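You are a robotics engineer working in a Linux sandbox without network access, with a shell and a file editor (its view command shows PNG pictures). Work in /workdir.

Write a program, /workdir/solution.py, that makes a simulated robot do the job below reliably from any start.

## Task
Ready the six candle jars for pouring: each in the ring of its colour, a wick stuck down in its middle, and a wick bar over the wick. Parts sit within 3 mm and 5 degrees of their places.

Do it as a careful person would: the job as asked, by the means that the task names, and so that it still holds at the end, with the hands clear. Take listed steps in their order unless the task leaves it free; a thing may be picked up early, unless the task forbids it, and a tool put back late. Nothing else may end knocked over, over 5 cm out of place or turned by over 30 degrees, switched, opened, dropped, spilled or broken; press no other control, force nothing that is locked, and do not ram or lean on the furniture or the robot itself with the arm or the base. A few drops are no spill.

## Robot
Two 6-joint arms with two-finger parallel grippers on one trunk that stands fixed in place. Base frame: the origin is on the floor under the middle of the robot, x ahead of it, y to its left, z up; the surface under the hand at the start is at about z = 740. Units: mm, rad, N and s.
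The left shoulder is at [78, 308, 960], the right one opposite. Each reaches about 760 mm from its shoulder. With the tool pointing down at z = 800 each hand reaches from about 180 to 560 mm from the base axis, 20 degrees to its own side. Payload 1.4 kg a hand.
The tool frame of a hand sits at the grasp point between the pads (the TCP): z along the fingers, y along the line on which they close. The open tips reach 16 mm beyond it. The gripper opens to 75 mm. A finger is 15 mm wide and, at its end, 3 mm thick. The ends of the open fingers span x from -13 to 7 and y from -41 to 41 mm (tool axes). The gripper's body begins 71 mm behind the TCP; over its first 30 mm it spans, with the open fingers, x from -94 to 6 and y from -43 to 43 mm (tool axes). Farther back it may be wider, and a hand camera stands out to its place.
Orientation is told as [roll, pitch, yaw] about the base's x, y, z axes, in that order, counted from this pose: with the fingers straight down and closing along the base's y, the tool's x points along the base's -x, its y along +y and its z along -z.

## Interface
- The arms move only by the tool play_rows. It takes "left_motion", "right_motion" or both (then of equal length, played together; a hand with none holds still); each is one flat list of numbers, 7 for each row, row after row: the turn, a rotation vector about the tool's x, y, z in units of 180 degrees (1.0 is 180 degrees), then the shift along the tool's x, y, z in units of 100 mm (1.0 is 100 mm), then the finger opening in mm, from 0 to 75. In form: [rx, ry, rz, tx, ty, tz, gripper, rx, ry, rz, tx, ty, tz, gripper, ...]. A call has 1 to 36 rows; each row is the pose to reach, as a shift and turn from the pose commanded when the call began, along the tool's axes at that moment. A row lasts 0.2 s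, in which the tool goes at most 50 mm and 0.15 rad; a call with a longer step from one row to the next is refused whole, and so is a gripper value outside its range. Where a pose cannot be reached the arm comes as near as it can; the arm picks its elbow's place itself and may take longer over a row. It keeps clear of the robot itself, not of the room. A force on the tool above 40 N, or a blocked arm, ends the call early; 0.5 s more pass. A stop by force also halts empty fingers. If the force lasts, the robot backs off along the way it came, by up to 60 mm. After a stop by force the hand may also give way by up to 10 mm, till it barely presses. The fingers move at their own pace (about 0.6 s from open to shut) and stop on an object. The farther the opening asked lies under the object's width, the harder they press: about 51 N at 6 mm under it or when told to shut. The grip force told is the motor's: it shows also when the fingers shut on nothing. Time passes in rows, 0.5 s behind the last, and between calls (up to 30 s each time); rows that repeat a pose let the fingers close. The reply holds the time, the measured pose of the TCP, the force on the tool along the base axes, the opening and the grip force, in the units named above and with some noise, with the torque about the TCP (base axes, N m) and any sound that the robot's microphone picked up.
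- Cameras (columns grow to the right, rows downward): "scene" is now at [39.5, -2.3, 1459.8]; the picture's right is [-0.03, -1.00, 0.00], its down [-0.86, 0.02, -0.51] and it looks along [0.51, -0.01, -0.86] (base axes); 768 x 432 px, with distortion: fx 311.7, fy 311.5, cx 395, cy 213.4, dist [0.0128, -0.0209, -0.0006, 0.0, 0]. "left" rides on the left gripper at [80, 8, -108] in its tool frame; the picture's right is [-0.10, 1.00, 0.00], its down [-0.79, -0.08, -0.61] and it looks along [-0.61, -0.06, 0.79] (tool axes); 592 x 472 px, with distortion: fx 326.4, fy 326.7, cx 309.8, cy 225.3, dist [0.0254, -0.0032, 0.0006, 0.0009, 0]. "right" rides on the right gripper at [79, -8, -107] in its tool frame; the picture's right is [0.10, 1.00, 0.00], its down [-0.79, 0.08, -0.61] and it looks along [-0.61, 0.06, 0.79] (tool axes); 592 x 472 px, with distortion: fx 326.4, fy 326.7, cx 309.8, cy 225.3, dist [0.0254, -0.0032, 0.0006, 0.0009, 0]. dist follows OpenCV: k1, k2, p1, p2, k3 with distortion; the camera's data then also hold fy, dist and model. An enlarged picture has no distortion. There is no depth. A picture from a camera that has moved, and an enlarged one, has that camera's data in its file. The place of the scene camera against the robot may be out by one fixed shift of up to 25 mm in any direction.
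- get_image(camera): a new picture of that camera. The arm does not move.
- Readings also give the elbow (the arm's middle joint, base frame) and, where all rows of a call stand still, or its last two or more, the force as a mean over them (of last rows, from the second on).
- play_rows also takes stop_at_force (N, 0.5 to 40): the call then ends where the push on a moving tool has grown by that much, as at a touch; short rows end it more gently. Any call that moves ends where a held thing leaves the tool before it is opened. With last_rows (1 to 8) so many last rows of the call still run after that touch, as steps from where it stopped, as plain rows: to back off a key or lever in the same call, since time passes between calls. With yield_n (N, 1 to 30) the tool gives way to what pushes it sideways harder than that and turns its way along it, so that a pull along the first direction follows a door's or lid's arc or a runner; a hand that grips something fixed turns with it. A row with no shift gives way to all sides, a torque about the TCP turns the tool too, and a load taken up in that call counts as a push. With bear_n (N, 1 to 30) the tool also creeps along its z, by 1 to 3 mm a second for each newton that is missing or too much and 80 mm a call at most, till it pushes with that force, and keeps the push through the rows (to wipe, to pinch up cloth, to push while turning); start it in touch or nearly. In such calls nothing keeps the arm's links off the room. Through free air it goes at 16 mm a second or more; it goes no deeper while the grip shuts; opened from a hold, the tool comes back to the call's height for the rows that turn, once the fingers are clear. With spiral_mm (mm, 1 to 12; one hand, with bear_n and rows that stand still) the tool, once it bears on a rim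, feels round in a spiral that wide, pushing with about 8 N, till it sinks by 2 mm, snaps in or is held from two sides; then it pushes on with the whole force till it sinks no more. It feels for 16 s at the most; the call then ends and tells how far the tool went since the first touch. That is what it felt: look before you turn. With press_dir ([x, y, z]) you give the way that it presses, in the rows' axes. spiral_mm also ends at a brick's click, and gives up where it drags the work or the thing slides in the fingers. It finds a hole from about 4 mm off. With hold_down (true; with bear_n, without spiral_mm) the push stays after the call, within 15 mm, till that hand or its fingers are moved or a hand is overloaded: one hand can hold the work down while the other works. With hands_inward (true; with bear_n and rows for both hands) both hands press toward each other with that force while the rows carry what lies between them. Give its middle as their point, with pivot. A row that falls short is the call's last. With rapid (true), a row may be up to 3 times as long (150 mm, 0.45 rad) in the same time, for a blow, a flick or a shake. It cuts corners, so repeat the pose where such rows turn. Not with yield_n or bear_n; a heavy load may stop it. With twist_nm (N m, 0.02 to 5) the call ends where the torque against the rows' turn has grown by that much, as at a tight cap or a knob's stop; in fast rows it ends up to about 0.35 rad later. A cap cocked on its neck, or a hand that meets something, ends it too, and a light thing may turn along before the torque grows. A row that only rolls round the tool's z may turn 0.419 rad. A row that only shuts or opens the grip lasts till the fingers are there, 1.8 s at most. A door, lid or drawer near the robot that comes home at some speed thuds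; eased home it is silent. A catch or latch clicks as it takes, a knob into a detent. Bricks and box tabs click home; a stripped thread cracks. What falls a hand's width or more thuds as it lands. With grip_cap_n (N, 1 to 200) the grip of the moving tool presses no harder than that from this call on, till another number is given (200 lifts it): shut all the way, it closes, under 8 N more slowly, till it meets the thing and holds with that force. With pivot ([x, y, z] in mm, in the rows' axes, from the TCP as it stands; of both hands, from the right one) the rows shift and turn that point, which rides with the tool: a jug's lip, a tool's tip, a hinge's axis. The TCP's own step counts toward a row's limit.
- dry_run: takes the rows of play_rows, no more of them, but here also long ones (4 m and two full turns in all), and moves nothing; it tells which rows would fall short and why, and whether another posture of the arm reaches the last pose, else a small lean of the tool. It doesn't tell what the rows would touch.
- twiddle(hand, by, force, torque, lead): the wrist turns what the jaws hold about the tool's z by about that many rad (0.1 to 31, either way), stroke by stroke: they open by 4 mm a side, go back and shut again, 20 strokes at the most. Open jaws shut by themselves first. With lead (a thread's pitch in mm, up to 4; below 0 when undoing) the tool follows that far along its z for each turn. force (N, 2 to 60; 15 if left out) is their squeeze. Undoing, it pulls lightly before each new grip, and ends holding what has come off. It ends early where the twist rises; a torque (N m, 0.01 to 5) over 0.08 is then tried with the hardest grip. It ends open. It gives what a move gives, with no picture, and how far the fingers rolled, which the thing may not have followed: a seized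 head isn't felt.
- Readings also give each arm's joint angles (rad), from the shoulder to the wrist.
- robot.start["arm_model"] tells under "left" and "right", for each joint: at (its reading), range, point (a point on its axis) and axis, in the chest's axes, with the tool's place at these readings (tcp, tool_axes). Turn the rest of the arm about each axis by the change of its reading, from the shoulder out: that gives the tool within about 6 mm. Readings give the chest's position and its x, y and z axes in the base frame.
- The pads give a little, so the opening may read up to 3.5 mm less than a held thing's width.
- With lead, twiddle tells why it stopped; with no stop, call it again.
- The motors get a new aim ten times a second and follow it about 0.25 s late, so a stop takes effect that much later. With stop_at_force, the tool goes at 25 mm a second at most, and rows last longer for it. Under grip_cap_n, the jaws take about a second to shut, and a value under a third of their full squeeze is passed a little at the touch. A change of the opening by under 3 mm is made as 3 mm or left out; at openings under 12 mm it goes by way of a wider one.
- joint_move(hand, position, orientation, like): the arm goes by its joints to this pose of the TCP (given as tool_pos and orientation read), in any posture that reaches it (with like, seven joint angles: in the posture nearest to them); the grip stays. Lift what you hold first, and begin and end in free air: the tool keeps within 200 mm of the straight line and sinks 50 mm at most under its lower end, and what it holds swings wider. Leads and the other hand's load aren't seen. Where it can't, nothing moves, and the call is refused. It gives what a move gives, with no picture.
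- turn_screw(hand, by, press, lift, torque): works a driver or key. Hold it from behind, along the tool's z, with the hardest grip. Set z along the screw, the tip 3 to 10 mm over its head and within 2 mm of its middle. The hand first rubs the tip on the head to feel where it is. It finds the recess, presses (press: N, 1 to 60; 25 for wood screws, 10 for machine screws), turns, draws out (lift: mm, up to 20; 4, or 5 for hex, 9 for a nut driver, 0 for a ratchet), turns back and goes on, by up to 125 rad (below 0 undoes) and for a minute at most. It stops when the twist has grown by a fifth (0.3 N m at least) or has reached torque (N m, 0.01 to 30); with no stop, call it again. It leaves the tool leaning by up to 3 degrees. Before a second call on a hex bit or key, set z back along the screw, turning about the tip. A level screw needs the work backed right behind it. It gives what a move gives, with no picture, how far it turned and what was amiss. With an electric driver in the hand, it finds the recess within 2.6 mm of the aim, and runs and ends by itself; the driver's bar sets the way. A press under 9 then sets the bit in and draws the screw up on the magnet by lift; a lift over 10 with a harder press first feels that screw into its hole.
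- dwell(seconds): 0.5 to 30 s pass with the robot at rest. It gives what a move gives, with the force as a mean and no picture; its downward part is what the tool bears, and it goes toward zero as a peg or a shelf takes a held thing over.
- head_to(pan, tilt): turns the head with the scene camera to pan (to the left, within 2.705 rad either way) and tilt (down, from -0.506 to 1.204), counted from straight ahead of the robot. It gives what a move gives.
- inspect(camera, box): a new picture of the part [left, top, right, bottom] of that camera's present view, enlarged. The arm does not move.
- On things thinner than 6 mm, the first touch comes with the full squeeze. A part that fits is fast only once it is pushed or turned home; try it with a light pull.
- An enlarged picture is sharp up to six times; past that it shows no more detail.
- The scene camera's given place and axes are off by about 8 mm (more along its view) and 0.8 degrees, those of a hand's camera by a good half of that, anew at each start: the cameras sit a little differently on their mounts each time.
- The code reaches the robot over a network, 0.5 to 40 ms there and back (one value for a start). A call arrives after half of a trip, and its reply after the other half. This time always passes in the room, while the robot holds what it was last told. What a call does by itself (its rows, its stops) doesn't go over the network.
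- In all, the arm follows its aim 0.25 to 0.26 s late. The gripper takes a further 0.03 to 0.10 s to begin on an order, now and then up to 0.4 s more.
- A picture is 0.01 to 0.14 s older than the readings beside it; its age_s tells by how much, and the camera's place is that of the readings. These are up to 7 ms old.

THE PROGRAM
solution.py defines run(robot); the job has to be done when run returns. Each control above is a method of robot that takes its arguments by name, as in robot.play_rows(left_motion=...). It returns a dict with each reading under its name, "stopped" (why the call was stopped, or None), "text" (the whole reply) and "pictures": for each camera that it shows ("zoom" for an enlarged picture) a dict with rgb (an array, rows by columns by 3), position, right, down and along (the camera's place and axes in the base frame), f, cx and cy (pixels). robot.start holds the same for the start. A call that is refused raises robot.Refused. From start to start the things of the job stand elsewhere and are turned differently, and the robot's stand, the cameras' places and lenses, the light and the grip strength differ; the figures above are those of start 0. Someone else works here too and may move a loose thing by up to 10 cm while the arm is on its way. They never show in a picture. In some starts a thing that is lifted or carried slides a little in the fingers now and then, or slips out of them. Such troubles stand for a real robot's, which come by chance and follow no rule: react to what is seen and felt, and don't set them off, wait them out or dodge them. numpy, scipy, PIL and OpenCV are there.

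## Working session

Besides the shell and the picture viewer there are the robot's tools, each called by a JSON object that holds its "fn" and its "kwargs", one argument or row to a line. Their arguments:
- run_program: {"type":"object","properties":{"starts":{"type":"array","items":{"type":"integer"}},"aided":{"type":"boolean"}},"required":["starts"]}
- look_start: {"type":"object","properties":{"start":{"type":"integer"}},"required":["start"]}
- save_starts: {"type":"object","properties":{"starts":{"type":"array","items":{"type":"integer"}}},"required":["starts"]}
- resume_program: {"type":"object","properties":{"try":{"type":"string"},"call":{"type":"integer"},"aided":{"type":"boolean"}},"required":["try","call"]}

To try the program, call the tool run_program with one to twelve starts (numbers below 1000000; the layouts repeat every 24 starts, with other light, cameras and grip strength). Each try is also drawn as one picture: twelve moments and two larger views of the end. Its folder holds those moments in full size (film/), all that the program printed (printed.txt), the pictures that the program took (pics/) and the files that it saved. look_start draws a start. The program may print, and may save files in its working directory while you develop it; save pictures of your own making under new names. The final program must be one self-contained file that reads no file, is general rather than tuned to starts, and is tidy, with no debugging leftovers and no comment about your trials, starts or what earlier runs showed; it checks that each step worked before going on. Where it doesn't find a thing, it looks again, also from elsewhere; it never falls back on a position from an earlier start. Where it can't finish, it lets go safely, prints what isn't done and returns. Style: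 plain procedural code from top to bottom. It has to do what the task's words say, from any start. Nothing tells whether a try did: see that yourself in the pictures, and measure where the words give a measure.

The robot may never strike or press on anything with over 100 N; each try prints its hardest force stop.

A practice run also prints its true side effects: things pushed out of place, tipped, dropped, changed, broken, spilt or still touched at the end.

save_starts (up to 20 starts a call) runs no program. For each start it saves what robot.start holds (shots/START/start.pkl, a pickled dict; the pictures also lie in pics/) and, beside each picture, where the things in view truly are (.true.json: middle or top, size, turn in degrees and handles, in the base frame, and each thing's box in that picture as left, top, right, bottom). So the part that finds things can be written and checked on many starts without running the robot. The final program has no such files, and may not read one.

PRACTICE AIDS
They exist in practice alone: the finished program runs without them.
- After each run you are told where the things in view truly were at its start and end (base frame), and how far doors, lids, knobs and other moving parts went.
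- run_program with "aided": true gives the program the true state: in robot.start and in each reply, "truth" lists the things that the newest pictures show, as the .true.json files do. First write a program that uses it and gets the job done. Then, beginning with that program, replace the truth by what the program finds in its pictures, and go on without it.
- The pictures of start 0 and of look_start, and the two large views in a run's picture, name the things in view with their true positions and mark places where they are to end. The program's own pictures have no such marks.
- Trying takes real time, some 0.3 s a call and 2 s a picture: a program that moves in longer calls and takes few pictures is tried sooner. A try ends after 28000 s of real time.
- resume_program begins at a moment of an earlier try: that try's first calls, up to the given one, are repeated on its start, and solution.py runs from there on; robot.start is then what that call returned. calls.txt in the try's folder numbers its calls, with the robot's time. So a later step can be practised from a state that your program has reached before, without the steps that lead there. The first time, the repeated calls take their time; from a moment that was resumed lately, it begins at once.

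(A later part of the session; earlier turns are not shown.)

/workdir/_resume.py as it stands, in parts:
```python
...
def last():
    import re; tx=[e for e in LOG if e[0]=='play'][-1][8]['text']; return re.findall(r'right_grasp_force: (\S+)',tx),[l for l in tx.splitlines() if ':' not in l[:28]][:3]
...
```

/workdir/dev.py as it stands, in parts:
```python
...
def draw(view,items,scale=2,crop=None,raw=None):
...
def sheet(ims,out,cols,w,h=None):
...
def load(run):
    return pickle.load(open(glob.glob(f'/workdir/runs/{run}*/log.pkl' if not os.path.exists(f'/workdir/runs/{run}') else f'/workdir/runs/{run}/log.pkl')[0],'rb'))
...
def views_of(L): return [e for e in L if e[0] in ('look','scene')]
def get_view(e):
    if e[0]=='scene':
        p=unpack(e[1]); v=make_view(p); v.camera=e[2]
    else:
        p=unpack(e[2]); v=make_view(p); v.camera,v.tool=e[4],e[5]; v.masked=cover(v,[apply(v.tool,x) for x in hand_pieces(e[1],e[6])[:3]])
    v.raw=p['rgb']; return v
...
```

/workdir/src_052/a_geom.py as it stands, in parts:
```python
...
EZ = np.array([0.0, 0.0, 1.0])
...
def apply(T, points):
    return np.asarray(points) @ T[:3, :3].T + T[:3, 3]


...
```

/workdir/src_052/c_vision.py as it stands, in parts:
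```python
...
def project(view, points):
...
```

```bash
cd /workdir && cat summ.py && cat dev.py && ls runs/053* | head -40
```

```text
import sys,pickle,glob,numpy as np
DEG=np.pi/180
def summary(run,lo=0,hi=1e9,bad=False):
    L=pickle.load(open(f'/workdir/runs/{run}/log.pkl','rb')); t=0; out=[]; cur=None; nv=0; last=None
    for e in L:
        if e[0]=='play': t=e[2]
        if e[0] in('look','scene'):
            nv+=1
            if e[0]=='look' and cur is not None: cur[2].append(nv-1)
        if e[0]!='note': continue
        w,v=e[1],e[3]
        if w=='SURVEY': sv=''.join(map(str,v[0])); cur=None
        elif w=='MOVE':
            tl=lambda T: '%d'%round(180-np.arccos(np.clip(T[2,2],-1,1))/DEG) if T is not None else '-'
            cur=[t,'%s %s(%d,%d)>%s %s c%d t%s'%(sv,v[0],v[1][0,3],v[1][1,3],v[2] if v[2] is not None else '(%d,%d)'%tuple(v[6][:2,3]) if v[6] is not None else 'pinch',v[3][0],v[4],tl(v[6] if v[6] is not None else v[5])),[],'']; out.append(cur)
        elif w=='DOUBT': cur=[t,'%s doubt %s %s'%(sv,v[0],v[1]),[],'']; out.append(cur)
        elif w=='PRESSED':
            if cur is None or not cur[1].startswith('press %d'%v[0]): cur=[t,'press %d'%v[0]+(' t%d b%d'%(v[1]['tilt']+.5,v[1]['bend']) if len(v)==2 else ''),[],'']; out.append(cur)
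            cur[3]+=' (%.0fN %.1f %.1f)'%(v[1]['felt'],*v[1]['drift'][:2]) if len(v)==2 else ''
        elif w=='RESULT': out.append([t,'BOND %d %s'%v[:2],[],''])
        elif w=='SEARCH':
            if not out or not out[-1][1].startswith('search'): out.append([t,'search '+v[0],[],''])
            out[-1][2].append(e[2])
        elif w=='CHECK' and cur: cur[3]+=' %s%.2f'%('' if v[0] in cur[1] else v[0],v[2])
        elif w=='SETBACK' and out: out[-1][3]+=' !'+v[0][:48]
    print('==',run)
    for t,a,vs,r in out:
        if lo<=t<=hi: print('%4d'%t,a,'#%d-%d'%(vs[0],vs[-1]) if vs else '',r)
if __name__=='__main__': summary(sys.argv[1],*map(float,sys.argv[2:]))
import glob,json,pickle,time,sys,os
def source(): return ''.join(open(f).read() for f in sorted(glob.glob('/workdir/src/[a-z]_*.py')))
exec(compile(source(),'sol','exec'))
np.set_printoptions(precision=2,suppress=True,linewidth=190)
def loadpic(path):
    p=json.load(open(path+'.json')); p['rgb']=cv2.imread(path+'.png')[:,:,::-1].copy(); return p
def draw(view,items,scale=2,crop=None,raw=None):
    im=(view.rgb if raw is None else raw).clip(0,255).astype(np.uint8)[:,:,::-1].copy()
    im[view.masked>0]=im[view.masked>0]//2+np.uint8([60,0,0])
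    im=cv2.resize(im,None,fx=scale,fy=scale,interpolation=cv2.INTER_CUBIC); allp=[]
    for it in items:
        kind,T=it[:2]; hid=view.masked if len(it)<3 or it[2] is None else view.masked|it[2]
        l,t=visible_outline(view,kind,T,hid)
        if not len(l): continue
        px,n=image_outline(view,apply(T,l),t@T[:3,:3].T); o=edge_offsets(view,px,n,1.5); allp.append(px)
        for p,k in zip((px+.5)*scale-.5,o): cv2.circle(im,tuple(int(v*16) for v in p),20,(0,255,0) if abs(k)<1 else (0,0,255),-1,cv2.LINE_AA,4)
    if crop and allp:
        a=np.vstack(allp); lo=np.maximum(0,(a.min(0)-crop)*scale).astype(int); hi=((a.max(0)+crop)*scale).astype(int); im=im[lo[1]:hi[1],lo[0]:hi[0]]
    return im
def sheet(ims,out,cols,w,h=None):
    h=h or int(w*.8); cells=[]
    for im in ims:
        lab=None
        if isinstance(im,tuple): im,lab=im
        s=min(w/im.shape[1],h/im.shape[0]); m=cv2.resize(im,None,fx=s,fy=s,interpolation=cv2.INTER_AREA)[:h,:w]
        c=np.zeros((h,w,3),np.uint8); c[:m.shape[0],:m.shape[1]]=m
        if lab: cv2.putText(c,lab,(3,14),0,.5,(0,0,0),3); cv2.putText(c,lab,(3,14),0,.5,(0,255,255),1)
        cells.append(c)
    while len(cells)%cols: cells.append(np.zeros((h,w,3),np.uint8))
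    cv2.imwrite(out,np.vstack([np.hstack(cells[i:i+cols]) for i in range(0,len(cells),cols)]))
LOG=[]
def truth(start):
    T={}
    for k in (start%24,start%24+24):
        for f in glob.glob(f'/workdir/shots/{k}/pics/*.true.json'):
            for t in json.load(open(f))['things']: T[(t['name'],tuple(t['centre']))]=t
    return list(T.values())

exec(open('/workdir/devtools.py').read())
NOTES_FILE='/dev/null'
def load(run):
    return pickle.load(open(glob.glob(f'/workdir/runs/{run}*/log.pkl' if not os.path.exists(f'/workdir/runs/{run}') else f'/workdir/runs/{run}/log.pkl')[0],'rb'))
def unpack(p):
    return dict(p,rgb=cv2.imdecode(p['rgb'],1))
def views_of(L): return [e for e in L if e[0] in ('look','scene')]
def get_view(e):
    if e[0]=='scene':
        p=unpack(e[1]); v=make_view(p); v.camera=e[2]
    else:
        p=unpack(e[2]); v=make_view(p); v.camera,v.tool=e[4],e[5]; v.masked=cover(v,[apply(v.tool,x) for x in hand_pieces(e[1],e[6])[:3]])
    v.raw=p['rgb']; return v
def pictures(L,ids,crop=None,scale=2,marks=True):
    V=views_of(L); ims=[]
    for i in ids:
        v=get_view(V[i]); items=[(e[3][0],e[3][2]) for e in L if e[0]=='note' and e[2]==i and len(e[3])>2 and np.shape(e[3][2])==(4,4) and isinstance(e[3][0],str)]
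        if not marks: v.masked[:]=0; items=[]
        im=draw(v,items,scale,crop,raw=v.raw); ims.append((im[::-1,::-1] if V[i][0]=='look' else im,str(i)))
    return ims
def show(run,ids,cols=3,w=520,h=None,crop=None,out='v/a.png',**k):
    sheet(pictures(load(run),ids,crop,**k),out,cols,w,h)

def things_at(L,t):
    now=0; best=None
    for e in L:
        if e[0]=='play': now=e[2]
        if e[0]=='things' and now<=t+0.5: best=e
    return pickle.loads(best[1])
def scene_at(L,t):
    th,board,cards,poster,cals=things_at(L,t)
    arms=[SimpleNamespace(hand=h,calibration=c,slack=0.0,q=None,grip=75.0,hold=None) for h,c in zip(SIDE,cals)]
    for a in arms: a.q=parked(a)
    return SimpleNamespace(things=th,board=board,cards=cards,poster=poster,arms=arms,setbacks=[],misses=[],tries=Counter())
def list_things(L,t,kind=None):
    for x in things_at(L,t)[0]:
        if kind in (None,x.kind): print(x.kind,brief(x.pose),x.ring,x.good,'m%.1f s%.2f'%(x.merit,getattr(x,'support',0)))
def truth_track(L,name,near,r=150):
    now=0; last=None
    for e in L:
        if e[0]=='play': now=e[2]
        if e[0]=='look' and e[7]:
            for t in e[7]:
                if name in t['name'] and t.get('tilt',0)>3: print(now,t['centre'],t['tilt'])
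def first_scene(k):
    F=pickle.load(open('/workdir/firsts2.pkl','rb'))
    if k in F: return scene_at([('things',F[k])],1e9)
    s=scene_at([('things',pickle.load(open('/workdir/firsts.pkl','rb'))[k])],1e9); s.poster=[list(s.poster[0])]; s.poster[0][0]=s.board[0,3]+305; s.poster[0][4]=220; return s
def fill(s,kinds=KINDS[:2]):
    s.things=[t for t in s.things if t.kind not in kinds]
    for kind in kinds:
        for r in range(6):
            t=make_thing(kind,seat(s,kind,r),r); t.good=True; s.things.append(t)
runs/053_start48:
calls.txt
film
film.png
log.pkl
notes.txt
pics
printed.txt
solution.py

runs/053_start49:
calls.txt
film
film.png
log.pkl
notes.txt
pics
printed.txt
solution.py

runs/053_start50:
calls.txt
film
film.png
log.pkl
notes.txt
pics
printed.txt
solution.py

runs/053_start51:
calls.txt
film
film.png
log.pkl
notes.txt
pics
printed.txt
solution.py
```

```bash
cd /workdir && sed -n 266,350p src/f_plan.py && cat src/c_vision.py
```

```text
def turn_handy(scene, thing):
    """The best way to make a bar easy to take: by closing the fingers on it askew or, failing that, by a push."""
    pinches, options = sorted(all_stances(scene, "bar", thing.pose, "turn", thing).values(), key=lambda way: way.cost), []
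    for stance in pinches[:8] or filter(None, [swing_stance(scene, thing)]):
        then = least_cost(all_stances(scene, "bar", stance.part, "pick", thing))
        options.append(SimpleNamespace(thing=thing, pick=stance, place=None, ring=None, cost=stance.cost + min(then, 200)))
    return cheapest(options)


def in_the_way(scene, kind, ring):
    """The uppermost thing that is on or near a seat, other than the parts that belong under it."""
    centre, below = seat(scene, kind, ring)[None, :3, 3], KINDS[:KINDS.index(kind)]
    things = [thing for thing in scene.things if not (thing.ring == ring and thing.kind in below)
              and plan_distances(columns_of(thing.kind, thing.pose), centre).min() < SEAT_ROOM[kind]]
    return max(things, key=lambda thing: KINDS.index(thing.kind), default=None)


def clear_away(scene, thing):
    picks = ways_to_take(scene, thing)
    return cheapest(carry(thing, picks, there) for there in ways_to_leave(scene, thing))


def move_to(scene, kind, ring, things, picks):
    """The best move toward seating one of these things, which can be picked from these stances, at a ring."""
    there = in_the_way(scene, kind, ring)
    if there and (there.kind != kind or ring not in there.rings):
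        return clear_away(scene, there)
    places = all_stances(scene, kind, seat(scene, kind, ring), "place", there)
    suited = [(thing, stances) for thing, stances in zip(things, picks)
              if thing is there or (not there and thing.ring is None and ring in thing.rings)]
    move = cheapest(carry(thing, stances, places, ring) for thing, stances in suited)
    if places and (move is None or (move.cost > least_cost(places) + DETOUR[kind] + 8 and not there)):
        easiest = sorted((pair for pair in suited if pair[1]), key=lambda pair: least_cost(pair[1]))[:2]
        move = cheapest([move] + [carry_by_stages(scene, thing, stances, places) for thing, stances in easiest])
    return move


def fetch_early(scene, thing):
    """A move toward bringing out a loose part if it would be hard to get at once the board is full, else None."""
    if apply(inv(scene.board), thing.pose[:3, 3])[0] < 0:
        return None
    full = [make_thing(kind, seat(scene, kind, ring), ring) for kind in KINDS[:2] for ring in range(len(RINGS))]
    later = SimpleNamespace(**{**vars(scene), "things": scene.things + full})
    now = least_cost(ways_to_take(scene, thing))
    if least_cost(ways_to_take(later, thing)) < max(AWKWARD / 2, now + 6):
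        return None
    handier = turn_handy(scene, thing) if thing.kind == "bar" and now > AWKWARD else None
    return handier if handier and handier.cost < now else clear_away(scene, thing)


def preparing_move(scene):
    """What comes before the next jar is seated: standing up a fallen jar, or fetching a part from behind the board."""
    loose = sorted((thing for thing in scene.things if thing.ring is None), key=lambda thing: -lean(thing.pose))
    moves = ((fetch_early if is_standing(thing.pose) else stand_up)(scene, thing) for thing in loose)
    return next(filter(None, moves), None)


def open_rings(scene, kind):
    """The rings at which a part of this kind comes next."""
    return [ring for ring in range(len(RINGS)) if not is_done(scene, kind, ring)
            and all(is_done(scene, other, ring) for other in KINDS[:KINDS.index(kind)])]


def next_move(scene, kind):
    """The best move toward seating one more part of this kind, the far row first; None if there is none."""
    rings = open_rings(scene, kind)
    things = [thing for thing in of_kind(scene, kind) if rings and not thing.good]
    picks = [ways_to_take(scene, thing) for thing in things]
    move = next(filter(None, (move_to(scene, kind, ring, things, picks) for ring in rings)), None)
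    if kind == "bar" and (move is None or move.pick.cost > AWKWARD and move.thing.ring is None):
        handier = cheapest(turn_handy(scene, thing) for thing, stances in zip(things, picks)
                           if thing.ring is None and least_cost(stances) > AWKWARD)
        if handier and (move is None or handier.cost < move.pick.cost):
            return handier
    return move


def raised(q, angle):
    """The posture with the shoulder raised, and the wrist keeping the tool's tilt as far as it can."""
    return np.clip(q + [0, -angle, 0, angle, 0, 0], Q_MIN, Q_MAX - 0.02)


def route(arm, goal, columns, load):
    """A joint path to goal, no higher than it must be to keep the hand and its load clear."""
    points, options = np.vstack([*hand_skin(arm.hand, arm.grip), load]), []
# ---------------------------------------------------------------- pictures and edge fitting

def make_view(picture):
    """A picture with its camera, and its edges as double-angle vectors of at most unit length."""
    axes = Rotation.from_matrix(np.array([picture[k] for k in ("right", "down", "along")], float).T).as_matrix()
    rgb = cv2.GaussianBlur(np.asarray(picture["rgb"], np.float32), (0, 0), 0.7)
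    gx, gy = (cv2.Scharr(rgb, -1, dx, 1 - dx) / 32 for dx in (1, 0))
    edges = np.dstack([(gx * gx - gy * gy).sum(2), 2 * (gx * gy).sum(2)])
    power = np.hypot(edges[..., 0], edges[..., 1])
    noise = 6 * np.median(power) + 4
    edges /= (cv2.dilate(power, np.ones((3, 3))) + noise)[..., None]
    return SimpleNamespace(
        given=pose(picture["position"], axes), camera=pose(picture["position"], axes), rgb=rgb, edges=edges,
        noise=np.sqrt(noise), masked=np.zeros(power.shape, np.uint8), dist=picture.get("dist"),
        focal=np.array([picture["f"], picture.get("fy") or picture["f"]]), middle=np.array([picture["cx"], picture["cy"]]))


def project(view, points):
    v = (points - view.camera[:3, 3]) @ view.camera[:3, :3]
    n = v[..., :2] / np.maximum(v[..., 2:], 5.0)
    if view.dist is not None:
        k1, k2, p1, p2 = view.dist[:4]
        x, y = np.clip(n[..., 0], -1.5, 1.5), np.clip(n[..., 1], -1.5, 1.5)
        r2 = x * x + y * y
        n = n * (1 + k1 * r2 + k2 * r2 * r2)[..., None] + np.stack(
            [2 * p1 * x * y + p2 * (r2 + 2 * x * x), p1 * (r2 + 2 * y * y) + 2 * p2 * x * y], -1)
    return n * view.focal + view.middle


def sample(image, pixels):
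    """The image at an array of pixel positions; zero outside it."""
    grid = np.asarray(pixels, np.float32)
    values = cv2.remap(image, grid.reshape(-1, grid.shape[-2], 2), None, cv2.INTER_LINEAR)
    return values.reshape(grid.shape[:-1] + image.shape[2:])


def cover(view, pieces, margin=3):
    """Mask of the picture's pixels that these convex pieces cover."""
    mask = np.zeros(view.masked.shape, np.uint8)
    for corners in pieces:
        if ((corners - view.camera[:3, 3]) @ view.camera[:3, 2]).min() > 10:
            hull = cv2.convexHull(np.clip(project(view, corners), -4000, 4000).astype(np.int32))
            cv2.fillConvexPoly(mask, hull, 1)
    return cv2.dilate(mask, np.ones((2 * margin + 1,) * 2, np.uint8))


def visible_outline(view, kind, T, hidden):
    """The outline in the shape's own axes, without what is off the picture or hidden."""
    points, tangents = outline(kind, apply(inv(T), view.camera[:3, 3]))
    if len(points) == 0:
        return points, tangents
    free = cv2.copyMakeBorder(1 - hidden[4:-4, 4:-4], 4, 4, 4, 4, cv2.BORDER_CONSTANT).astype(np.float32)
    seen = sample(free, project(view, apply(T, points))) > 0.5
    return points[seen], tangents[seen]


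def image_outline(view, points, tangents):
    """Pixels and unit normals of an outline."""
    pixels = project(view, points)
    along = unit(project(view, points + 0.3 * tangents) - pixels)
    return pixels, along[..., ::-1] * [1, -1]


def shift_rates(view, points, normals, T, spread):
    """How many pixels each edge point moves across its edge for each column of spread."""
    pixels = project(view, points)
    moves = spread[:3].T[:, None] + np.cross(spread[3:].T[:, None], points - T[:3, 3])
    return (((project(view, points + 1e-3 * moves) - pixels) * normals).sum(-1) * 1e3).T


def search(view, kind, T, spread, hidden):
    """Coarse to fine, the w for which the outline at nudged(T, spread @ w) lies best on edges."""
    rng, size = np.random.default_rng(0), spread.shape[1]
    local, local_tangents = visible_outline(view, kind, T, np.zeros_like(hidden))
    if len(local) < 12:
        return np.zeros(size)
    keep = rng.permutation(len(local))[:140]
    arms, tangents = local[keep] @ T[:3, :3].T, local_tangents[keep] @ T[:3, :3].T
    rates = shift_rates(view, arms + T[:3, 3], image_outline(view, arms + T[:3, 3], tangents)[1], T, spread)
    metric = rates.T @ rates / len(rates)
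    reach = np.sqrt(np.clip(np.linalg.eigvalsh(metric), 0, None))
    blur = 1.0
    while np.prod(np.maximum(1, 2.5 * reach / blur)) > 1500:
        blur *= 1.3
    edges = view.edges * (1 - hidden[..., None])
    w = np.vstack([np.zeros(size), rng.uniform(-2.2, 2.2, (1500, size))])
    while True:
        steps = w @ spread.T
        turns = Rotation.from_rotvec(steps[:, 3:]).as_matrix().transpose(0, 2, 1)
        pixels, n = image_outline(view, arms @ turns + (T[:3, 3] + steps[:, :3])[:, None], tangents @ turns)
        found = sample(cv2.GaussianBlur(edges, (0, 0), blur) * max(1.0, blur / 1.2), pixels)
        score = (found[..., 0] * (n[..., 0] ** 2 - n[..., 1] ** 2) + found[..., 1] * 2 * n[..., 0] * n[..., 1]).mean(1)
        w = w[np.argsort(0.004 * (w * w).sum(1) - score)[:25]]
        if blur < 0.8:
            return w[0]
        jitter = np.linalg.cholesky(np.linalg.inv(4 * np.eye(size) + metric / blur ** 2))
        w = np.vstack([w, np.repeat(w, 24, axis=0) + rng.normal(0, 0.8, (600, size)) @ jitter.T])
        blur *= 0.65


def edge_offsets(view, pixels, normals, reach):
    """How far along each normal the nearest clear edge lies, in pixels; NaN where there is none."""
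    s = np.arange(-reach - 1, reach + 1.01, 0.25)
    line = pixels[:, None] + normals[:, None] * s[:, None]
    colours = sample(view.rgb, line)
    slope = np.linalg.norm(colours[:, 4:] - colours[:, :-4], axis=2)
    s, found = s[2:-2], sample(view.edges, line)[:, 2:-2]
    double = np.c_[normals[:, 0] ** 2 - normals[:, 1] ** 2, 2 * normals[:, 0] * normals[:, 1]]
    aligned = (found * double[:, None]).sum(2) > 0.3
    peak = aligned[:, 2:-2] & (slope[:, 2:-2] >= np.max([slope[:, k:k + len(s) - 4] for k in range(5)], axis=0))
    merit = np.where(peak, np.sqrt(slope[:, 2:-2]) / (1 + (s[2:-2] / reach) ** 2), 0)
    best, rows = merit.argmax(1) + 2, np.arange(len(pixels))
    weight = np.clip(slope - 0.7 * slope[rows, best][:, None], 0, None) * (np.abs(s - s[best][:, None]) < 1.1) + 1e-9
    return np.where(merit.max(1) > 0, (weight * s).sum(1) / weight.sum(1), np.nan)


def fit(view, kind, T, spread, hidden=None):
    """Fits a shape to the picture's edges, near T.

    The columns of spread are the steps by which it may be off. The result has the pose, the number
    of edge points in view, the share of them that lie on an edge, and the fit's information matrix.
    """
    hidden = view.masked if hidden is None else view.masked | hidden
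    w = search(view, kind, T, spread, hidden)
    near = np.clip(0.65 * view.focal[0] / np.linalg.norm((T - view.camera)[:3, 3]), 1.0, 1.6)
    for reach in (3.0, 2.0, 1.5, 1.5, 1.5):
        at = nudged(T, spread @ w)
        local, tangents = visible_outline(view, kind, at, hidden)
        if len(local) < 12:
            return SimpleNamespace(pose=T, count=0, support=0.0, information=np.zeros((6, 6)))
        points = apply(at, local)
        pixels, normals = image_outline(view, points, tangents @ at[:3, :3].T)
        offsets = np.nan_to_num(edge_offsets(view, pixels, normals, reach), nan=99.0)
        weight = (offsets < 9) / (1 + (offsets / (0.4 * reach)) ** 2)
        rates = shift_rates(view, points, normals, at, np.eye(6))
        information = rates.T @ (rates * weight[:, None])
        pull = spread.T @ rates.T @ (weight * offsets) - w
        w = w + np.linalg.solve(spread.T @ information @ spread + np.eye(len(w)), pull)
    return SimpleNamespace(pose=nudged(T, spread @ w), count=len(local), support=np.mean(np.abs(offsets) < near),
                           information=information)


def leeway(shift, turn=0.0, axes=np.eye(3)):
    """A spread for fit: how far a pose may be off along and about three axes."""
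    sizes = np.r_[np.broadcast_to(shift, 3), np.broadcast_to(turn, 3)]
    return (np.kron(np.eye(2), axes) * sizes)[:, sizes > 0]


def scan(view, kind, turns, places):
    """How well a shape's outline lies on the picture's edges, for each of many turns (down) and places (across)."""
    edges, scores = cv2.GaussianBlur(view.edges, (0, 0), 1.2), np.zeros((len(turns), len(places)))
    size = 0.3 * (view.camera[2, 3] - TABLE)
    tiles = np.floor(places[:, 0] / size) * 1000 + np.floor(places[:, 1] / size)
    for tile in np.unique(tiles):
        part = places[tiles == tile]
        for k, R in enumerate(turns):
            T = pose(part.mean(0), R)
            local, tangents = outline(kind, apply(inv(T), view.camera[:3, 3]))
            skip = max(1, len(local) // 50)
            arms = local[::skip] @ R.T
            n = image_outline(view, arms + T[:3, 3], tangents[::skip] @ R.T)[1]
            double = np.c_[n[:, 0] ** 2 - n[:, 1] ** 2, 2 * n[:, 0] * n[:, 1]].ravel() / len(n)
            found = sample(edges, project(view, part[:, None] + arms))
            scores[k, tiles == tile] = found.reshape(len(part), -1) @ double
    return scores


def grid(low, high, spacing, z):
    x, y = np.meshgrid(np.arange(low[0], high[0], spacing), np.arange(low[1], high[1], spacing))
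    return np.c_[x.ravel(), y.ravel(), np.full(x.size, z)]
```

```bash
cd /workdir && python3 summ.py 053_start49; python3 summ.py 053_start55 900
```

```text
== 053_start49
  88 666 bar(697,-90)>pinch r c9 t51 #43-43 
 121 666 bar(656,-231)>(366,-132) r c8 t40 #47-47 
 161 666 jar(613,206)>0 l c1 t25 #51-54  0.34
 199 566 jar(621,334)>1 l c2 t33 #58-62  0.21
 245 466 jar(310,295)>2 r c5 t46 #66-69  0.30
 284 366 jar(375,421)>3 l c0 t5 #73-76  0.19
 322 266 jar(527,294)>4 l c0 t15 #80-83  0.14
 359 166 jar(498,466)>5 l c2 t33 #87-90  0.63
 397 066 jar(475,-97)>5 r c0 t5 #94-97  0.54
 434 066 wick(415,-221)>0 l c6 t40 #101-108  0.21
 512 press 0 t25 b47 #109-110  (14N -0.4 0.3) wick0.26 wick0.30
 525 056 wick(472,-234)>1 r c3 t33 #114-121  0.29
 598 press 1 t33 b43 #122-123  (11N -0.7 0.1) wick0.09 wick0.17
 611 046 wick(399,-278)>2 r c1 t25 #127-134  0.19
 665 press 2 t25 b45 #135-136  (15N 0.2 0.1) wick0.11 wick0.07
 678 036 wick(458,-292)>3 r c2 t33 #140-147  0.47
 756 press 3 t5 b40 #148-149  (16N 0.0 0.4) wick0.36 wick0.35
 769 026 wick(385,-337)>4 r c1 t25 #153-160  0.14
 827 press 4 t25 b61 #161-162  (14N -0.6 0.1) wick0.37 wick0.31
 840 016 wick(444,-351)>5 r c0 t5 #166-169  !the wick is not seen at its place
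 879 006 doubt wick 5 #173-173  0.20 !the wick is not seen in its jar
 908 006 doubt wick 5 #181-181  0.07
 945 press 5 t5 b41 #189-198  (15N 1.1 -0.5) (13N 1.8 -0.2) (15N -0.2 -0.4) wick0.99 wick0.91
1057 press 5 t5 b43 #207-208  (15N 0.4 -0.1) wick0.28 wick0.25
1068 006 bar(371,-127)>(366,-127) r c23 t15 #212-212 
1105 006 bar(368,-128)>0 l c6 t33 #216-223  0.26
1163 press 0 t25 b47 #224-237  (14N -0.2 -0.5) (14N 0.9 -0.3) (15N 0.6 0.4) (14N 0.7 0.5) wick0.85 bar0.28 wick0.28
1262 press 0 t25 b45 #245-255  (15N 1.8 0.5) (14N 2.0 -1.1) (14N 3.5 -0.6) !stopped in row 4 (left hand): the held thing lef
1338 005 doubt wick 0 #259-259  !the wick is not seen at its place
1354 search wick #264-308 
1513 015 bar(588,-305)>1 r c12 t41 #309-316  0.38
1581 press 1 t33 b41 #317-322  (11N 0.3 0.5) (12N 0.3 -0.0) wick0.40 bar0.32 wick0.25
1612 014 bar(600,-480)>2 r c7 t33 #328-335  0.32
1683 press 2 t25 b45 #336-345  (16N -1.2 -0.0) (15N 0.4 0.6) (14N 0.7 -0.2) wick0.17 bar0.48 wick0.56
1731 013 bar(570,-367)>3 r c6 t33 #351-358  0.20
1800 press 3 t5 b41 #359-360  (14N 0.2 0.3) wick0.46 bar0.18 wick0.45
1813 012 bar(707,-313)>4 r c16 t40 #366-373  0.29
1890 press 4 t25 b61 #374-374  (14N -0.5 0.1) !the wick is not seen at its place
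1897 011 doubt wick 4 #380-380  0.72
1915 011 doubt bar 4 #386-386  0.28
1978 press 4 t25 b62 #397-410  (14N 0.2 -0.7) (14N 0.4 -0.4) (14N 0.6 -0.5) (14N 0.2 -0.7) wick0.60 bar0.65 wick0.16
2083 press 4 t25 b60 #421-422  (14N 0.6 -0.1) wick0.09 bar0.37 wick0.15
2096 011 bar(703,-85)>(360,-137) r c36 t51 #428-428 
2136 011 bar(369,-128)>5 r c3 t15 #435-442  0.13
2198 press 5 t5 b47 #443-452  (16N 0.5 0.6) (16N -0.2 -0.8) (14N 0.2 -0.3) wick0.14 bar0.37 wick0.11
2282 BOND 3 True  
2322 BOND 5 False  
2365 BOND 4 True  
2407 BOND 2 True  
2450 BOND 1 True  
== 053_start55
 937 press 0 t40 b51 #193-194  (11N 0.6 0.2) wick0.64 bar0.47 wick0.61
 952 005 bar(611,-330)>1 r c5 t25 #198-205  0.52
1009 press 1 t25 b55 #206-207  (11N 0.8 -0.1) wick0.17 bar0.31 wick0.26
1022 004 bar(535,-538)>2 r c5 t25 #211-211  !the bar is not where it was
1038 004 bar(537,-481)>2 r c5 t15 #216-217  !the bar does not go over the wick
1124 press 2 t25 b66 #225-226  (14N -0.0 -0.1) wick0.60 wick0.73
1198 press 2 t25 b62 #235-240  (15N -2.3 -1.0) (14N -0.3 -0.1) wick0.84 wick0.99
1297 press 2 t25 b65 #249-262  (14N -0.9 0.3) (15N -0.9 0.9) (14N -0.8 -0.9) (12N -0.2 0.2) wick1.03 wick0.99
1366 004 wick(552,-205)>2 r c1 t15 #266-269  0.24
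1418 004 bar(307,-71)>2 r c4 t5 #273-276  0.51
1469 003 bar(606,-540)>3 r c5 t33 #280-287  0.38
1532 press 3 t25 b71 #288-293  (12N 0.6 -0.6) (15N 0.5 0.3) wick0.54 bar0.26 wick0.98
1616 press 3 t25 b53 #302-303  (14N 0.2 -0.1) wick0.41 bar0.51 wick0.34
1629 002 bar(643,-247)>4 r c19 t40 #307-307  !stopped in row 18 (right hand): the force on the !stopped in row 18 (right hand): the force on the
1666 002 bar(643,-247)>4 r c19 t40 #312-312  !stopped in row 4 (right hand): the force on the  !stopped in row 16 (right hand): the force on the
1706 002 bar(641,-246)>4 r c16 t40 #317-317  !stopped in row 20 (right hand): the force on the !stopped in row 9 (right hand): the force on the 
1742 002 bar(639,-246)>4 r c20 t40 #322-323  !the wick is not seen in its jar
1798 002 doubt wick 4 #327-327  0.16
1811 002 bar(430,107)>4 r c3 t25 #331-338  0.20
1866 press 4 t5 b52 #339-340  (14N 0.5 -0.0) wick0.39 bar0.28 wick0.14
1878 001 bar(703,-418)>(346,87) r c26 t51 #344-344 
1916 001 bar(349,87)>5 r c3 t5 #348-355  0.17
1975 press 5 t5 b66 #356-357  (15N 0.9 -0.0) wick0.41 bar0.15 wick0.19
2017 BOND 3 False  
2057 BOND 5 True  
2103 BOND 4 True  
2146 BOND 0 True  
2188 BOND 2 False  
2232 BOND 1 True  
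```

```bash
cd /workdir && cat > t105.py <<'E'
import sys,pickle,glob,numpy as np
for run in sorted(glob.glob('runs/%s_*'%sys.argv[1])):
    L=pickle.load(open(run+'/log.pkl','rb')); t=0; nv=0; last=[]
    for e in L:
        if e[0]=='play': t=e[2]
        if e[0] in('look','scene'): nv+=1
        if e[0]=='note' and e[1]=='seat': last.append((e[2],e[3][0],round(e[3][3],2),e[3][4],e[3][5]))
        if e[0]=='note' and e[1]=='SETBACK': print(run[5:],int(t),e[3][0][:50],last[-2:] if 'seen' in e[3][0] else '')
E
python3 t105.py 053
```

```text
053_start48 488 the wick is not seen in its jar [(106, 'jar', np.float64(0.82), 138, 1), (106, 'wick', np.float64(0.44), 36, 1)]
053_start48 1231 the wick is not seen at its place [(232, 'jar', np.float64(0.84), 94, 3), (232, 'wick end', np.float64(0.35), 26, 3)]
053_start49 871 the wick is not seen at its place [(169, 'jar', np.float64(0.76), 147, 5), (169, 'wick', np.float64(0.41), 70, 5)]
053_start49 904 the wick is not seen in its jar [(177, 'jar', np.float64(0.72), 136, 5), (177, 'wick', np.float64(0.36), 64, 5)]
053_start49 1334 stopped in row 4 (left hand): the held thing left  
053_start49 1347 the wick is not seen at its place [(259, 'jar', np.float64(0.81), 93, 0), (259, 'wick end', np.float64(0.42), 26, 0)]
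053_start49 1891 the wick is not seen at its place [(374, 'jar', np.float64(0.85), 86, 4), (374, 'wick end', np.float64(0.42), 26, 4)]
053_start50 1453 the wick is not seen at its place [(287, 'jar', np.float64(0.88), 93, 2), (287, 'wick end', np.float64(0.46), 26, 2)]
053_start51 563 the wick is not seen in its jar [(122, 'jar', np.float64(0.82), 136, 1), (122, 'wick', np.float64(0.37), 30, 1)]
053_start51 1291 the wick is not seen at its place [(249, 'jar', np.float64(0.84), 91, 4), (249, 'wick end', np.float64(0.46), 26, 4)]
053_start52 1496 the wick is not seen at its place [(275, 'jar', np.float64(0.73), 96, 5), (275, 'wick end', np.float64(0.27), 26, 5)]
053_start53 166 the jar is not where it was 
053_start55 449 the wick is not seen in its jar [(102, 'jar', np.float64(0.75), 145, 0), (102, 'wick', np.float64(0.31), 32, 0)]
053_start55 1031 the bar is not where it was 
053_start55 1075 the bar does not go over the wick 
053_start55 1650 stopped in row 18 (right hand): the force on the t 
053_start55 1655 stopped in row 18 (right hand): the force on the t 
053_start55 1691 stopped in row 4 (right hand): the force on the to 
053_start55 1697 stopped in row 16 (right hand): the force on the t 
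053_start55 1729 stopped in row 20 (right hand): the force on the t 
053_start55 1733 stopped in row 9 (right hand): the force on the to 
053_start55 1777 the wick is not seen in its jar [(323, 'jar', np.float64(0.84), 129, 4), (323, 'wick', np.float64(0.37), 30, 4)]
053_start57 221 the jar is not where it was 
```

```bash
cd /workdir && cat > t106.py <<'E'
from dev import *
items=[(48,106),(48,232),(49,169),(49,177),(49,259),(49,374),(50,287),(51,122),(51,249),(52,275),(55,102),(55,323)]
ims=[]
for s,i in items:
    L=load('053_start%d'%s); V=views_of(L); v=get_view(V[i])
    its=[(e[3][0],e[3][2]) for e in L if e[0]=='note' and e[2]==i and e[1]=='seat' and 'wick' in e[3][0]]
    T=its[-1][1]; c=project(v,apply(T,60*EZ)); r=70
    im=draw(v,its[-1:],4,None,raw=v.raw); x,y=(c*4).astype(int); im=cv2.copyMakeBorder(im,400,400,400,400,0)[y+400-r*4:y+400+r*4,x+400-r*4:x+400+r*4]
    ims.append((im[::-1,::-1],'%d/%d'%(s,i)))
sheet(ims,'v/a.png',4,400,400)
E
python3 t106.py
```

```text
(no output)
```

View /workdir/v/a.png

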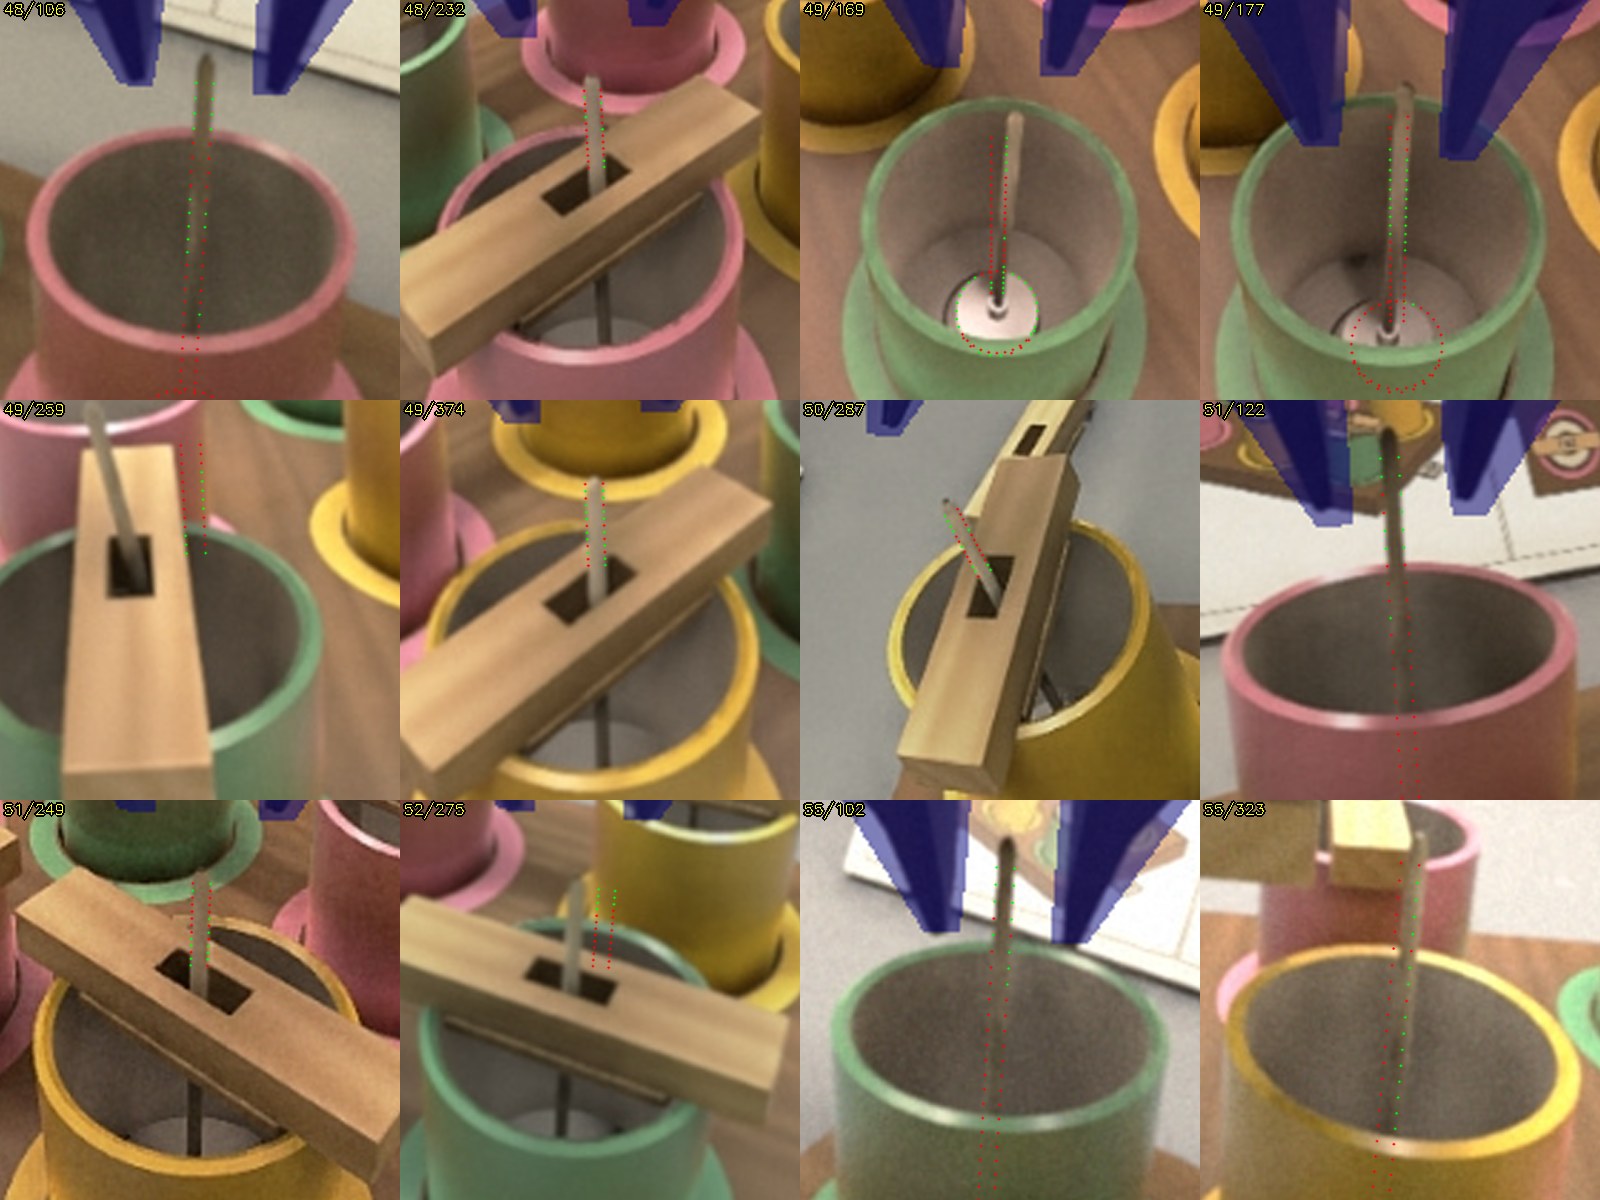

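```bash
cd /workdir && cat src/b_shapes.py; cat devtools.py
```

```text
# ---------------------------------------------------------------- shapes
# A part's origin is the middle of its underside, the board's and the card's the middle of its top.

TABLE = 740.0
BOARD_HALF, BOARD_TOP = np.array([95.0, 140.0]), 760.0
CARD_HALF, CARD_TOP = np.array([95.0, 55.0]), 745.0
RINGS = np.array([[x, y, 0] for x in (46.0, -46.0) for y in (92.0, 0.0, -92.0)])
RING_OUTER, POCKET_RADIUS, POCKET_DEPTH = 37.0, 29.0, 8.0
JAR_RADIUS, JAR_BORE, JAR_HEIGHT, JAR_FLOOR = 28.0, 25.0, 60.0, 6.0
TAB_RADIUS, TAB_HEIGHT, WICK_RADIUS, WICK_HEIGHT = 10.0, 1.9, 1.4, 88.0
BAR_HALF, BAR_HEIGHT, BOSS_HALF, BOSS_HEIGHT = np.array([38.0, 8.5]), 14.0, np.array([22.0, 8.5]), 4.0
SLOT_HALF = np.array([8.0, 3.5])
JAR_FLANK, JAR_FOOT = (26.9, 27.8), 26.0


def circle(radius, z, count):
    a = (np.arange(count) + 0.5) * 2 * np.pi / count
    return np.c_[radius * np.cos(a), radius * np.sin(a), np.full(count, z)]


def prism(radius, low, high, count=16):
    return np.vstack([circle(radius, low, count), circle(radius, high, count)])


def block(half, low, high):
    return np.array([[x * half[0], y * half[1], z] for x in (-1, 1) for y in (-1, 1) for z in (low, high)])


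# The corners of each shape's convex pieces.
PIECES = {
    "jar": [prism(JAR_RADIUS, 0, JAR_HEIGHT, 24)],
    "wick": [prism(TAB_RADIUS, 0, TAB_HEIGHT, 12), prism(WICK_RADIUS, 0, WICK_HEIGHT, 4)],
    "bar": [block(BAR_HALF, BOSS_HEIGHT, BAR_HEIGHT), block(BOSS_HALF, 0, BOSS_HEIGHT)],
}


def hand_pieces(hand, width):
    """Both fingers, the gripper's body, its motor, the camera's stalk and the camera, in tool axes."""
    profile = [(6, 16, 2.5), (-3, 15, 2.5), (6, 0, 5), (-18, 0, 5), (6, -64, 26), (-60, -44, 12), (-80, -64, 12)]
    fingers = [np.array([[x, side * (width / 2 + t), z] for x, z, thick in profile for t in (0, thick)])
               for side in (-1, 1)]
    y = 8 * SIDE[hand]
    camera = np.array([[x, y + t, z] for x, z in ((100, -124), (86, -106), (66, -120), (84, -138)) for t in (-14, 14)])
    return fingers + [block((50, 43), -95, -58) + [-44, 0, 0], prism(30, -190, -93, 8) + [-44, 0, 0],
                      block((45, 10), -132, -116) + [30, y, 0], camera]


def skin(pieces, spacing):
    """Points all over the faces of convex pieces."""
    points = []
    for corners in pieces:
        for a, b, c in corners[ConvexHull(corners).simplices]:
            count = int(max(np.linalg.norm([b - a, c - a, c - b], axis=1)) / spacing) + 1
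            i, j = np.triu_indices(count + 1)
            points.append(a + np.outer(count - j, b - a) / count + np.outer(i, c - a) / count)
    points = np.vstack(list(pieces) + points)
    return points[np.unique(np.round(points / spacing), axis=0, return_index=True)[1]]


@lru_cache(None)
def part_skin(kind):
    return skin(PIECES[kind], 5.0)


@lru_cache(None)
def hand_skin(hand, width):
    """Points on the fingers, and on the rest of the hand."""
    pieces = hand_pieces(hand, width)
    return skin(pieces[:2], 4.0), skin(pieces[2:], 6.0)


def round_edge(radius, z, up, outward, eye, count):
    """Points and tangents of the circle between a flat face (up: +-1) and a round one (outward: +-1)."""
    points, radial = circle(radius, z, count), circle(1, 0, count)
    view = unit(eye - points)
    seen = (up * view[:, 2] > 0.03) | ((outward > 0) & ((radial * view).sum(1) > 0.1))
    return points[seen], np.cross(EZ, radial)[seen]


def straight_edge(a, b, spacing=3.0):
    count = max(3, int(np.linalg.norm(b - a) / spacing))
    return a + np.outer((np.arange(count) + 1) / (count + 1), b - a), np.tile(unit(b - a), (count, 1))


def flanks(radii, low, high, eye, spacing=3.0):
    """The two lines along which a round body stands out against its background."""
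    spread = np.arccos(min(1.0, radii[1] / np.hypot(eye[0], eye[1])))
    sides = [rz(heading(eye) + side * spread)[:, 0] for side in (-1, 1)]
    return [straight_edge(radii[0] * side + low * EZ, radii[1] * side + high * EZ, spacing) for side in sides]


def block_edges(half, low, high, eye, top_only=False):
    corners = block(half, low, high)
    facing = [[eye[k] < corners[0, k] - 3, eye[k] > corners[7, k] + 3] for k in range(3)]
    edges = []
    for i in range(8):
        bits = (i >> 2, i >> 1 & 1, i & 1)
        for k in range(3):
            if not bits[k] and any(facing[m][bits[m]] for m in range(3) if m != k):
                if not top_only or (bits[2] and facing[2][1]):
                    edges.append(straight_edge(corners[i], corners[i + (4 >> k)], min(3.0, half[0] / 3)))
    return edges


def outline(kind, eye):
    """Points and tangents of the edges that a shape shows to an eye, all in the shape's own axes."""
    if kind == "jar":
        edges = [round_edge(JAR_RADIUS, JAR_HEIGHT, 1, 1, eye, 48), round_edge(JAR_BORE, JAR_HEIGHT, 1, -1, eye, 48),
                 round_edge(JAR_FOOT, 0, -1, 1, eye, 36)] + flanks(JAR_FLANK, 0, JAR_HEIGHT, eye)
    elif kind == "wick":
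        edges = [round_edge(TAB_RADIUS, TAB_HEIGHT, 1, 1, eye, 32), round_edge(TAB_RADIUS, 0, -1, 1, eye, 24)]
        edges += flanks((WICK_RADIUS, WICK_RADIUS), 10, WICK_HEIGHT - 2, eye)
    elif kind == "wick end":
        edges = flanks((WICK_RADIUS, WICK_RADIUS), WICK_HEIGHT - 22, WICK_HEIGHT - 2, eye, 1.5)
    elif kind == "bar":
        edges = block_edges(BAR_HALF, BOSS_HEIGHT, BAR_HEIGHT, eye) + block_edges(SLOT_HALF, 0, BAR_HEIGHT, eye, True)
    elif kind == "card":
        edges = block_edges(CARD_HALF, TABLE - CARD_TOP, 0, eye, True)
    elif kind == "ring":
        edges = [round_edge(RING_OUTER, 0, 1, -1, eye, 48), round_edge(POCKET_RADIUS, 0, 1, -1, eye, 48)]
    else:
        rings = [(middle, outline("ring", eye - middle)) for middle in RINGS]
        edges = [(points[::2] + middle, tangents[::2]) for middle, (points, tangents) in rings]
    return np.vstack([e[0] for e in edges]), np.vstack([e[1] for e in edges])


# Obstacles are upright columns. Their footprint is what lies within thickness of the line that runs
# round a rectangle at the distance radius: a box, a disc or a ring.

def column(T, top, half=(0, 0), thickness=0.0, radius=0.0):
    return [T[0, 3], T[1, 3], heading(T[:3, 0]), half[0], half[1], thickness, radius, top]


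def plan_distances(columns, points):
    """Seen from above, how far each point (across) is from each column (down)."""
    x, y, yaw, half_x, half_y, thickness, radius, _ = np.array(columns).T[..., None]
    dx, dy, c, s = points[:, 0] - x, points[:, 1] - y, np.cos(yaw), np.sin(yaw)
    u, v = np.maximum(np.abs(c * dx + s * dy) - half_x, 0), np.maximum(np.abs(c * dy - s * dx) - half_y, 0)
    return np.maximum(np.abs(np.sqrt(u * u + v * v) - radius) - thickness, 0)


def clearance(columns, points, enough=20.0):
    """The least distance of these points from the columns, up to enough."""
    columns, centre = np.array(columns), points.mean(0)
    spread = np.linalg.norm(points[:, :2] - centre[:2], axis=1).max()
    near = plan_distances(columns, centre[None])[:, 0] < spread + enough
    near &= columns[:, -1] > points[:, 2].min() - enough
    if not near.any():
        return enough
    columns = columns[near]
    points = points[points[:, 2] < columns[:, -1].max() + enough]
    above = np.maximum(points[:, 2] - columns[:, -1:], 0)
    return min(enough, np.sqrt(np.min(plan_distances(columns, points) ** 2 + above ** 2)))


def columns_of(kind, T):
    """A part as obstacles."""
    z = T[2, 3]
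    if kind == "jar" and lean(T) < 5 * DEG:
        return [column(T, z + JAR_HEIGHT, thickness=(JAR_RADIUS - JAR_BORE) / 2, radius=(JAR_RADIUS + JAR_BORE) / 2)]
    if kind == "wick" and lean(T) < 5 * DEG:
        return [column(T, z + TAB_HEIGHT, thickness=TAB_RADIUS), column(T, z + WICK_HEIGHT, thickness=WICK_RADIUS)]
    corners = apply(T, np.vstack(PIECES[kind]))
    centre, size, turn = cv2.minAreaRect(corners[:, :2].astype(np.float32))
    return [column(pose([*centre, 0], rz(turn * DEG)), corners[:, 2].max(), np.array(size) / 2)]

def brief(x):
    if isinstance(x, np.ndarray) and x.shape == (4, 4): return '%s/%.1f/%.1f' % (x[:3, 3].round(1), heading(x[:3, 0]) / DEG, lean(x) / DEG)
    if isinstance(x, (float, np.floating)): return '%.2f' % x
    return str(x)
VIEWS = []
def pack(picture):
    p = dict(picture); p['rgb'] = cv2.imencode('.jpg', np.asarray(p['rgb']), [cv2.IMWRITE_JPEG_QUALITY, 96, cv2.IMWRITE_JPEG_SAMPLING_FACTOR, cv2.IMWRITE_JPEG_SAMPLING_FACTOR_444])[1]
    return p
def log_view(view, entry):
    view.number = len(VIEWS); VIEWS.append(0); LOG.append(entry)
NOTES_FILE = 'notes.txt'
def note(what, view, *values):
    number = getattr(view, 'number', None)
    LOG.append(('note', what, number, values))
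    now = next((e[2] for e in reversed(LOG) if e[0] == 'play'), 0)
    print('%6.1f' % now, what, '#%d' % number if number is not None else '', *map(brief, values), file=open(NOTES_FILE, 'a'))
def save_log():
    pickle.dump(LOG, open('log.pkl', 'wb'))
SCENES = []
def wick_truth(wick):
    truth = [e for e in LOG if e[0] == 'look'][-1][7] or []; at = wick.pose[:3, 3] + 40 * EZ
    d = {t['name'][-4:].strip(): t for t in sorted(truth, key=lambda t: -np.linalg.norm(t['centre'] - at)) if np.linalg.norm(t['centre'] - at) < 55}
    return np.subtract(d['wick']['centre'], d['jar']['centre'])[:2] if 'jar' in d and 'wick' in d else None
```

```bash
cd /workdir && cat t80.py; python3 t80.py 053_start55 1629 1660; grep -n "" runs/053_start55/notes.txt | awk -F: '$1>0' | sed -n '1,3p'; nproc
```

```text
from dev import *
np.set_printoptions(precision=1,suppress=True,linewidth=220,sign=' ',floatmode='fixed')
def trace(run,t0,t1,point=PINCH):
    L=load(run); t=0; cals=None
    for e in L:
        if e[0]=='things': cals=dict(zip(SIDE,pickle.loads(e[1])[4]))
    for e in L:
        if e[0]=='play':
            t=e[2]
            if t0<=t<=t1:
                c=cals[e[1]]; print('%.1f'%t,e[1][0],'at',apply(true_pose(e[1],e[4],c,0),point),'cmd',apply(true_pose(e[1],e[3],c,0),point),'lead',((e[3]-e[4])*1e3).round().astype(int),'F',e[5],'w',e[6],(e[7] or '')[:60])
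        elif e[0]=='note' and t0<=t<=t1 and e[1] not in('seat','measure','held','board','perch'): print('    ',e[1],e[2],*[brief(x) for x in e[3]][:6])
if __name__=='__main__': trace(sys.argv[1],float(sys.argv[2]),float(sys.argv[3]))
1629.9 l at [  257.7   353.9  1112.7] cmd [  255.8   350.6  1110.8] lead [-14  -3   6   7   3   5] F [ 1.8 -0.4  1.3] w 17.3 
     SURVEY None [0, 0, 2] 199 s
     MOVE None bar [ 644.0 -247.5  740.0]/67.1/0.0 4 right 19.85 [ 642.4 -251.2  759.5]/-112.9/140.0
1642.2 r at [ 644.7 -248.0  789.8] cmd [ 646.5 -242.6  787.6] lead [ 7 10 -7 -8  8  9] F [-16.3   1.9   0.8] w 38.4 
     pick 307 bar [ 644.0 -247.5  740.0]/67.1/0.0 [ 658.0 -247.7  740.3]/67.3/0.0 1.00
1650.0 r at [ 633.5 -245.7  759.9] cmd [ 652.4 -240.3  755.8] lead [  9  46 -63 -52   9   9] F [14.4 -1.4 -0.7] w 38.8 stopped in row 18 (right hand): the force on the tool passed
     SETBACK None stopped in row 18 (right hand): the force on the tool passed its limit at 40 N (the readings are from after the stop); the commanded pose is now the measured one
1651.8 r at [ 642.5 -246.5  769.7] cmd [ 633.5 -245.7  759.9] lead [  0  14   5  21   2   0] F [ 9.8 -1.0  2.5] w 52.4 
1655.8 r at [ 620.9 -245.4  762.9] cmd [ 641.0 -246.4  785.7] lead [ -1   5 -91   3   0   0] F [ 3.5 -0.7  0.9] w 52.4 stopped in row 18 (right hand): the force on the tool passed
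     SETBACK None stopped in row 18 (right hand): the force on the tool passed its limit at 40 N (the readings are from after the stop); the commanded pose is now the measured one
1:  50.0 calibrated  left [0.62 0.63 0.38 0.59 0.69 0.41 0.49 0.66 0.17 0.7 ]
2:  92.9 calibrated  right [0.62 0.67 1.1  0.99 0.83 0.78 0.46 0.94 0.54 1.05]
3:  92.9 confirm #25 jar [711.  333.3 740. ]/0.0/0.0 [710.6 332.7 740. ]/0.0/0.0 0.92 0.89
2
```

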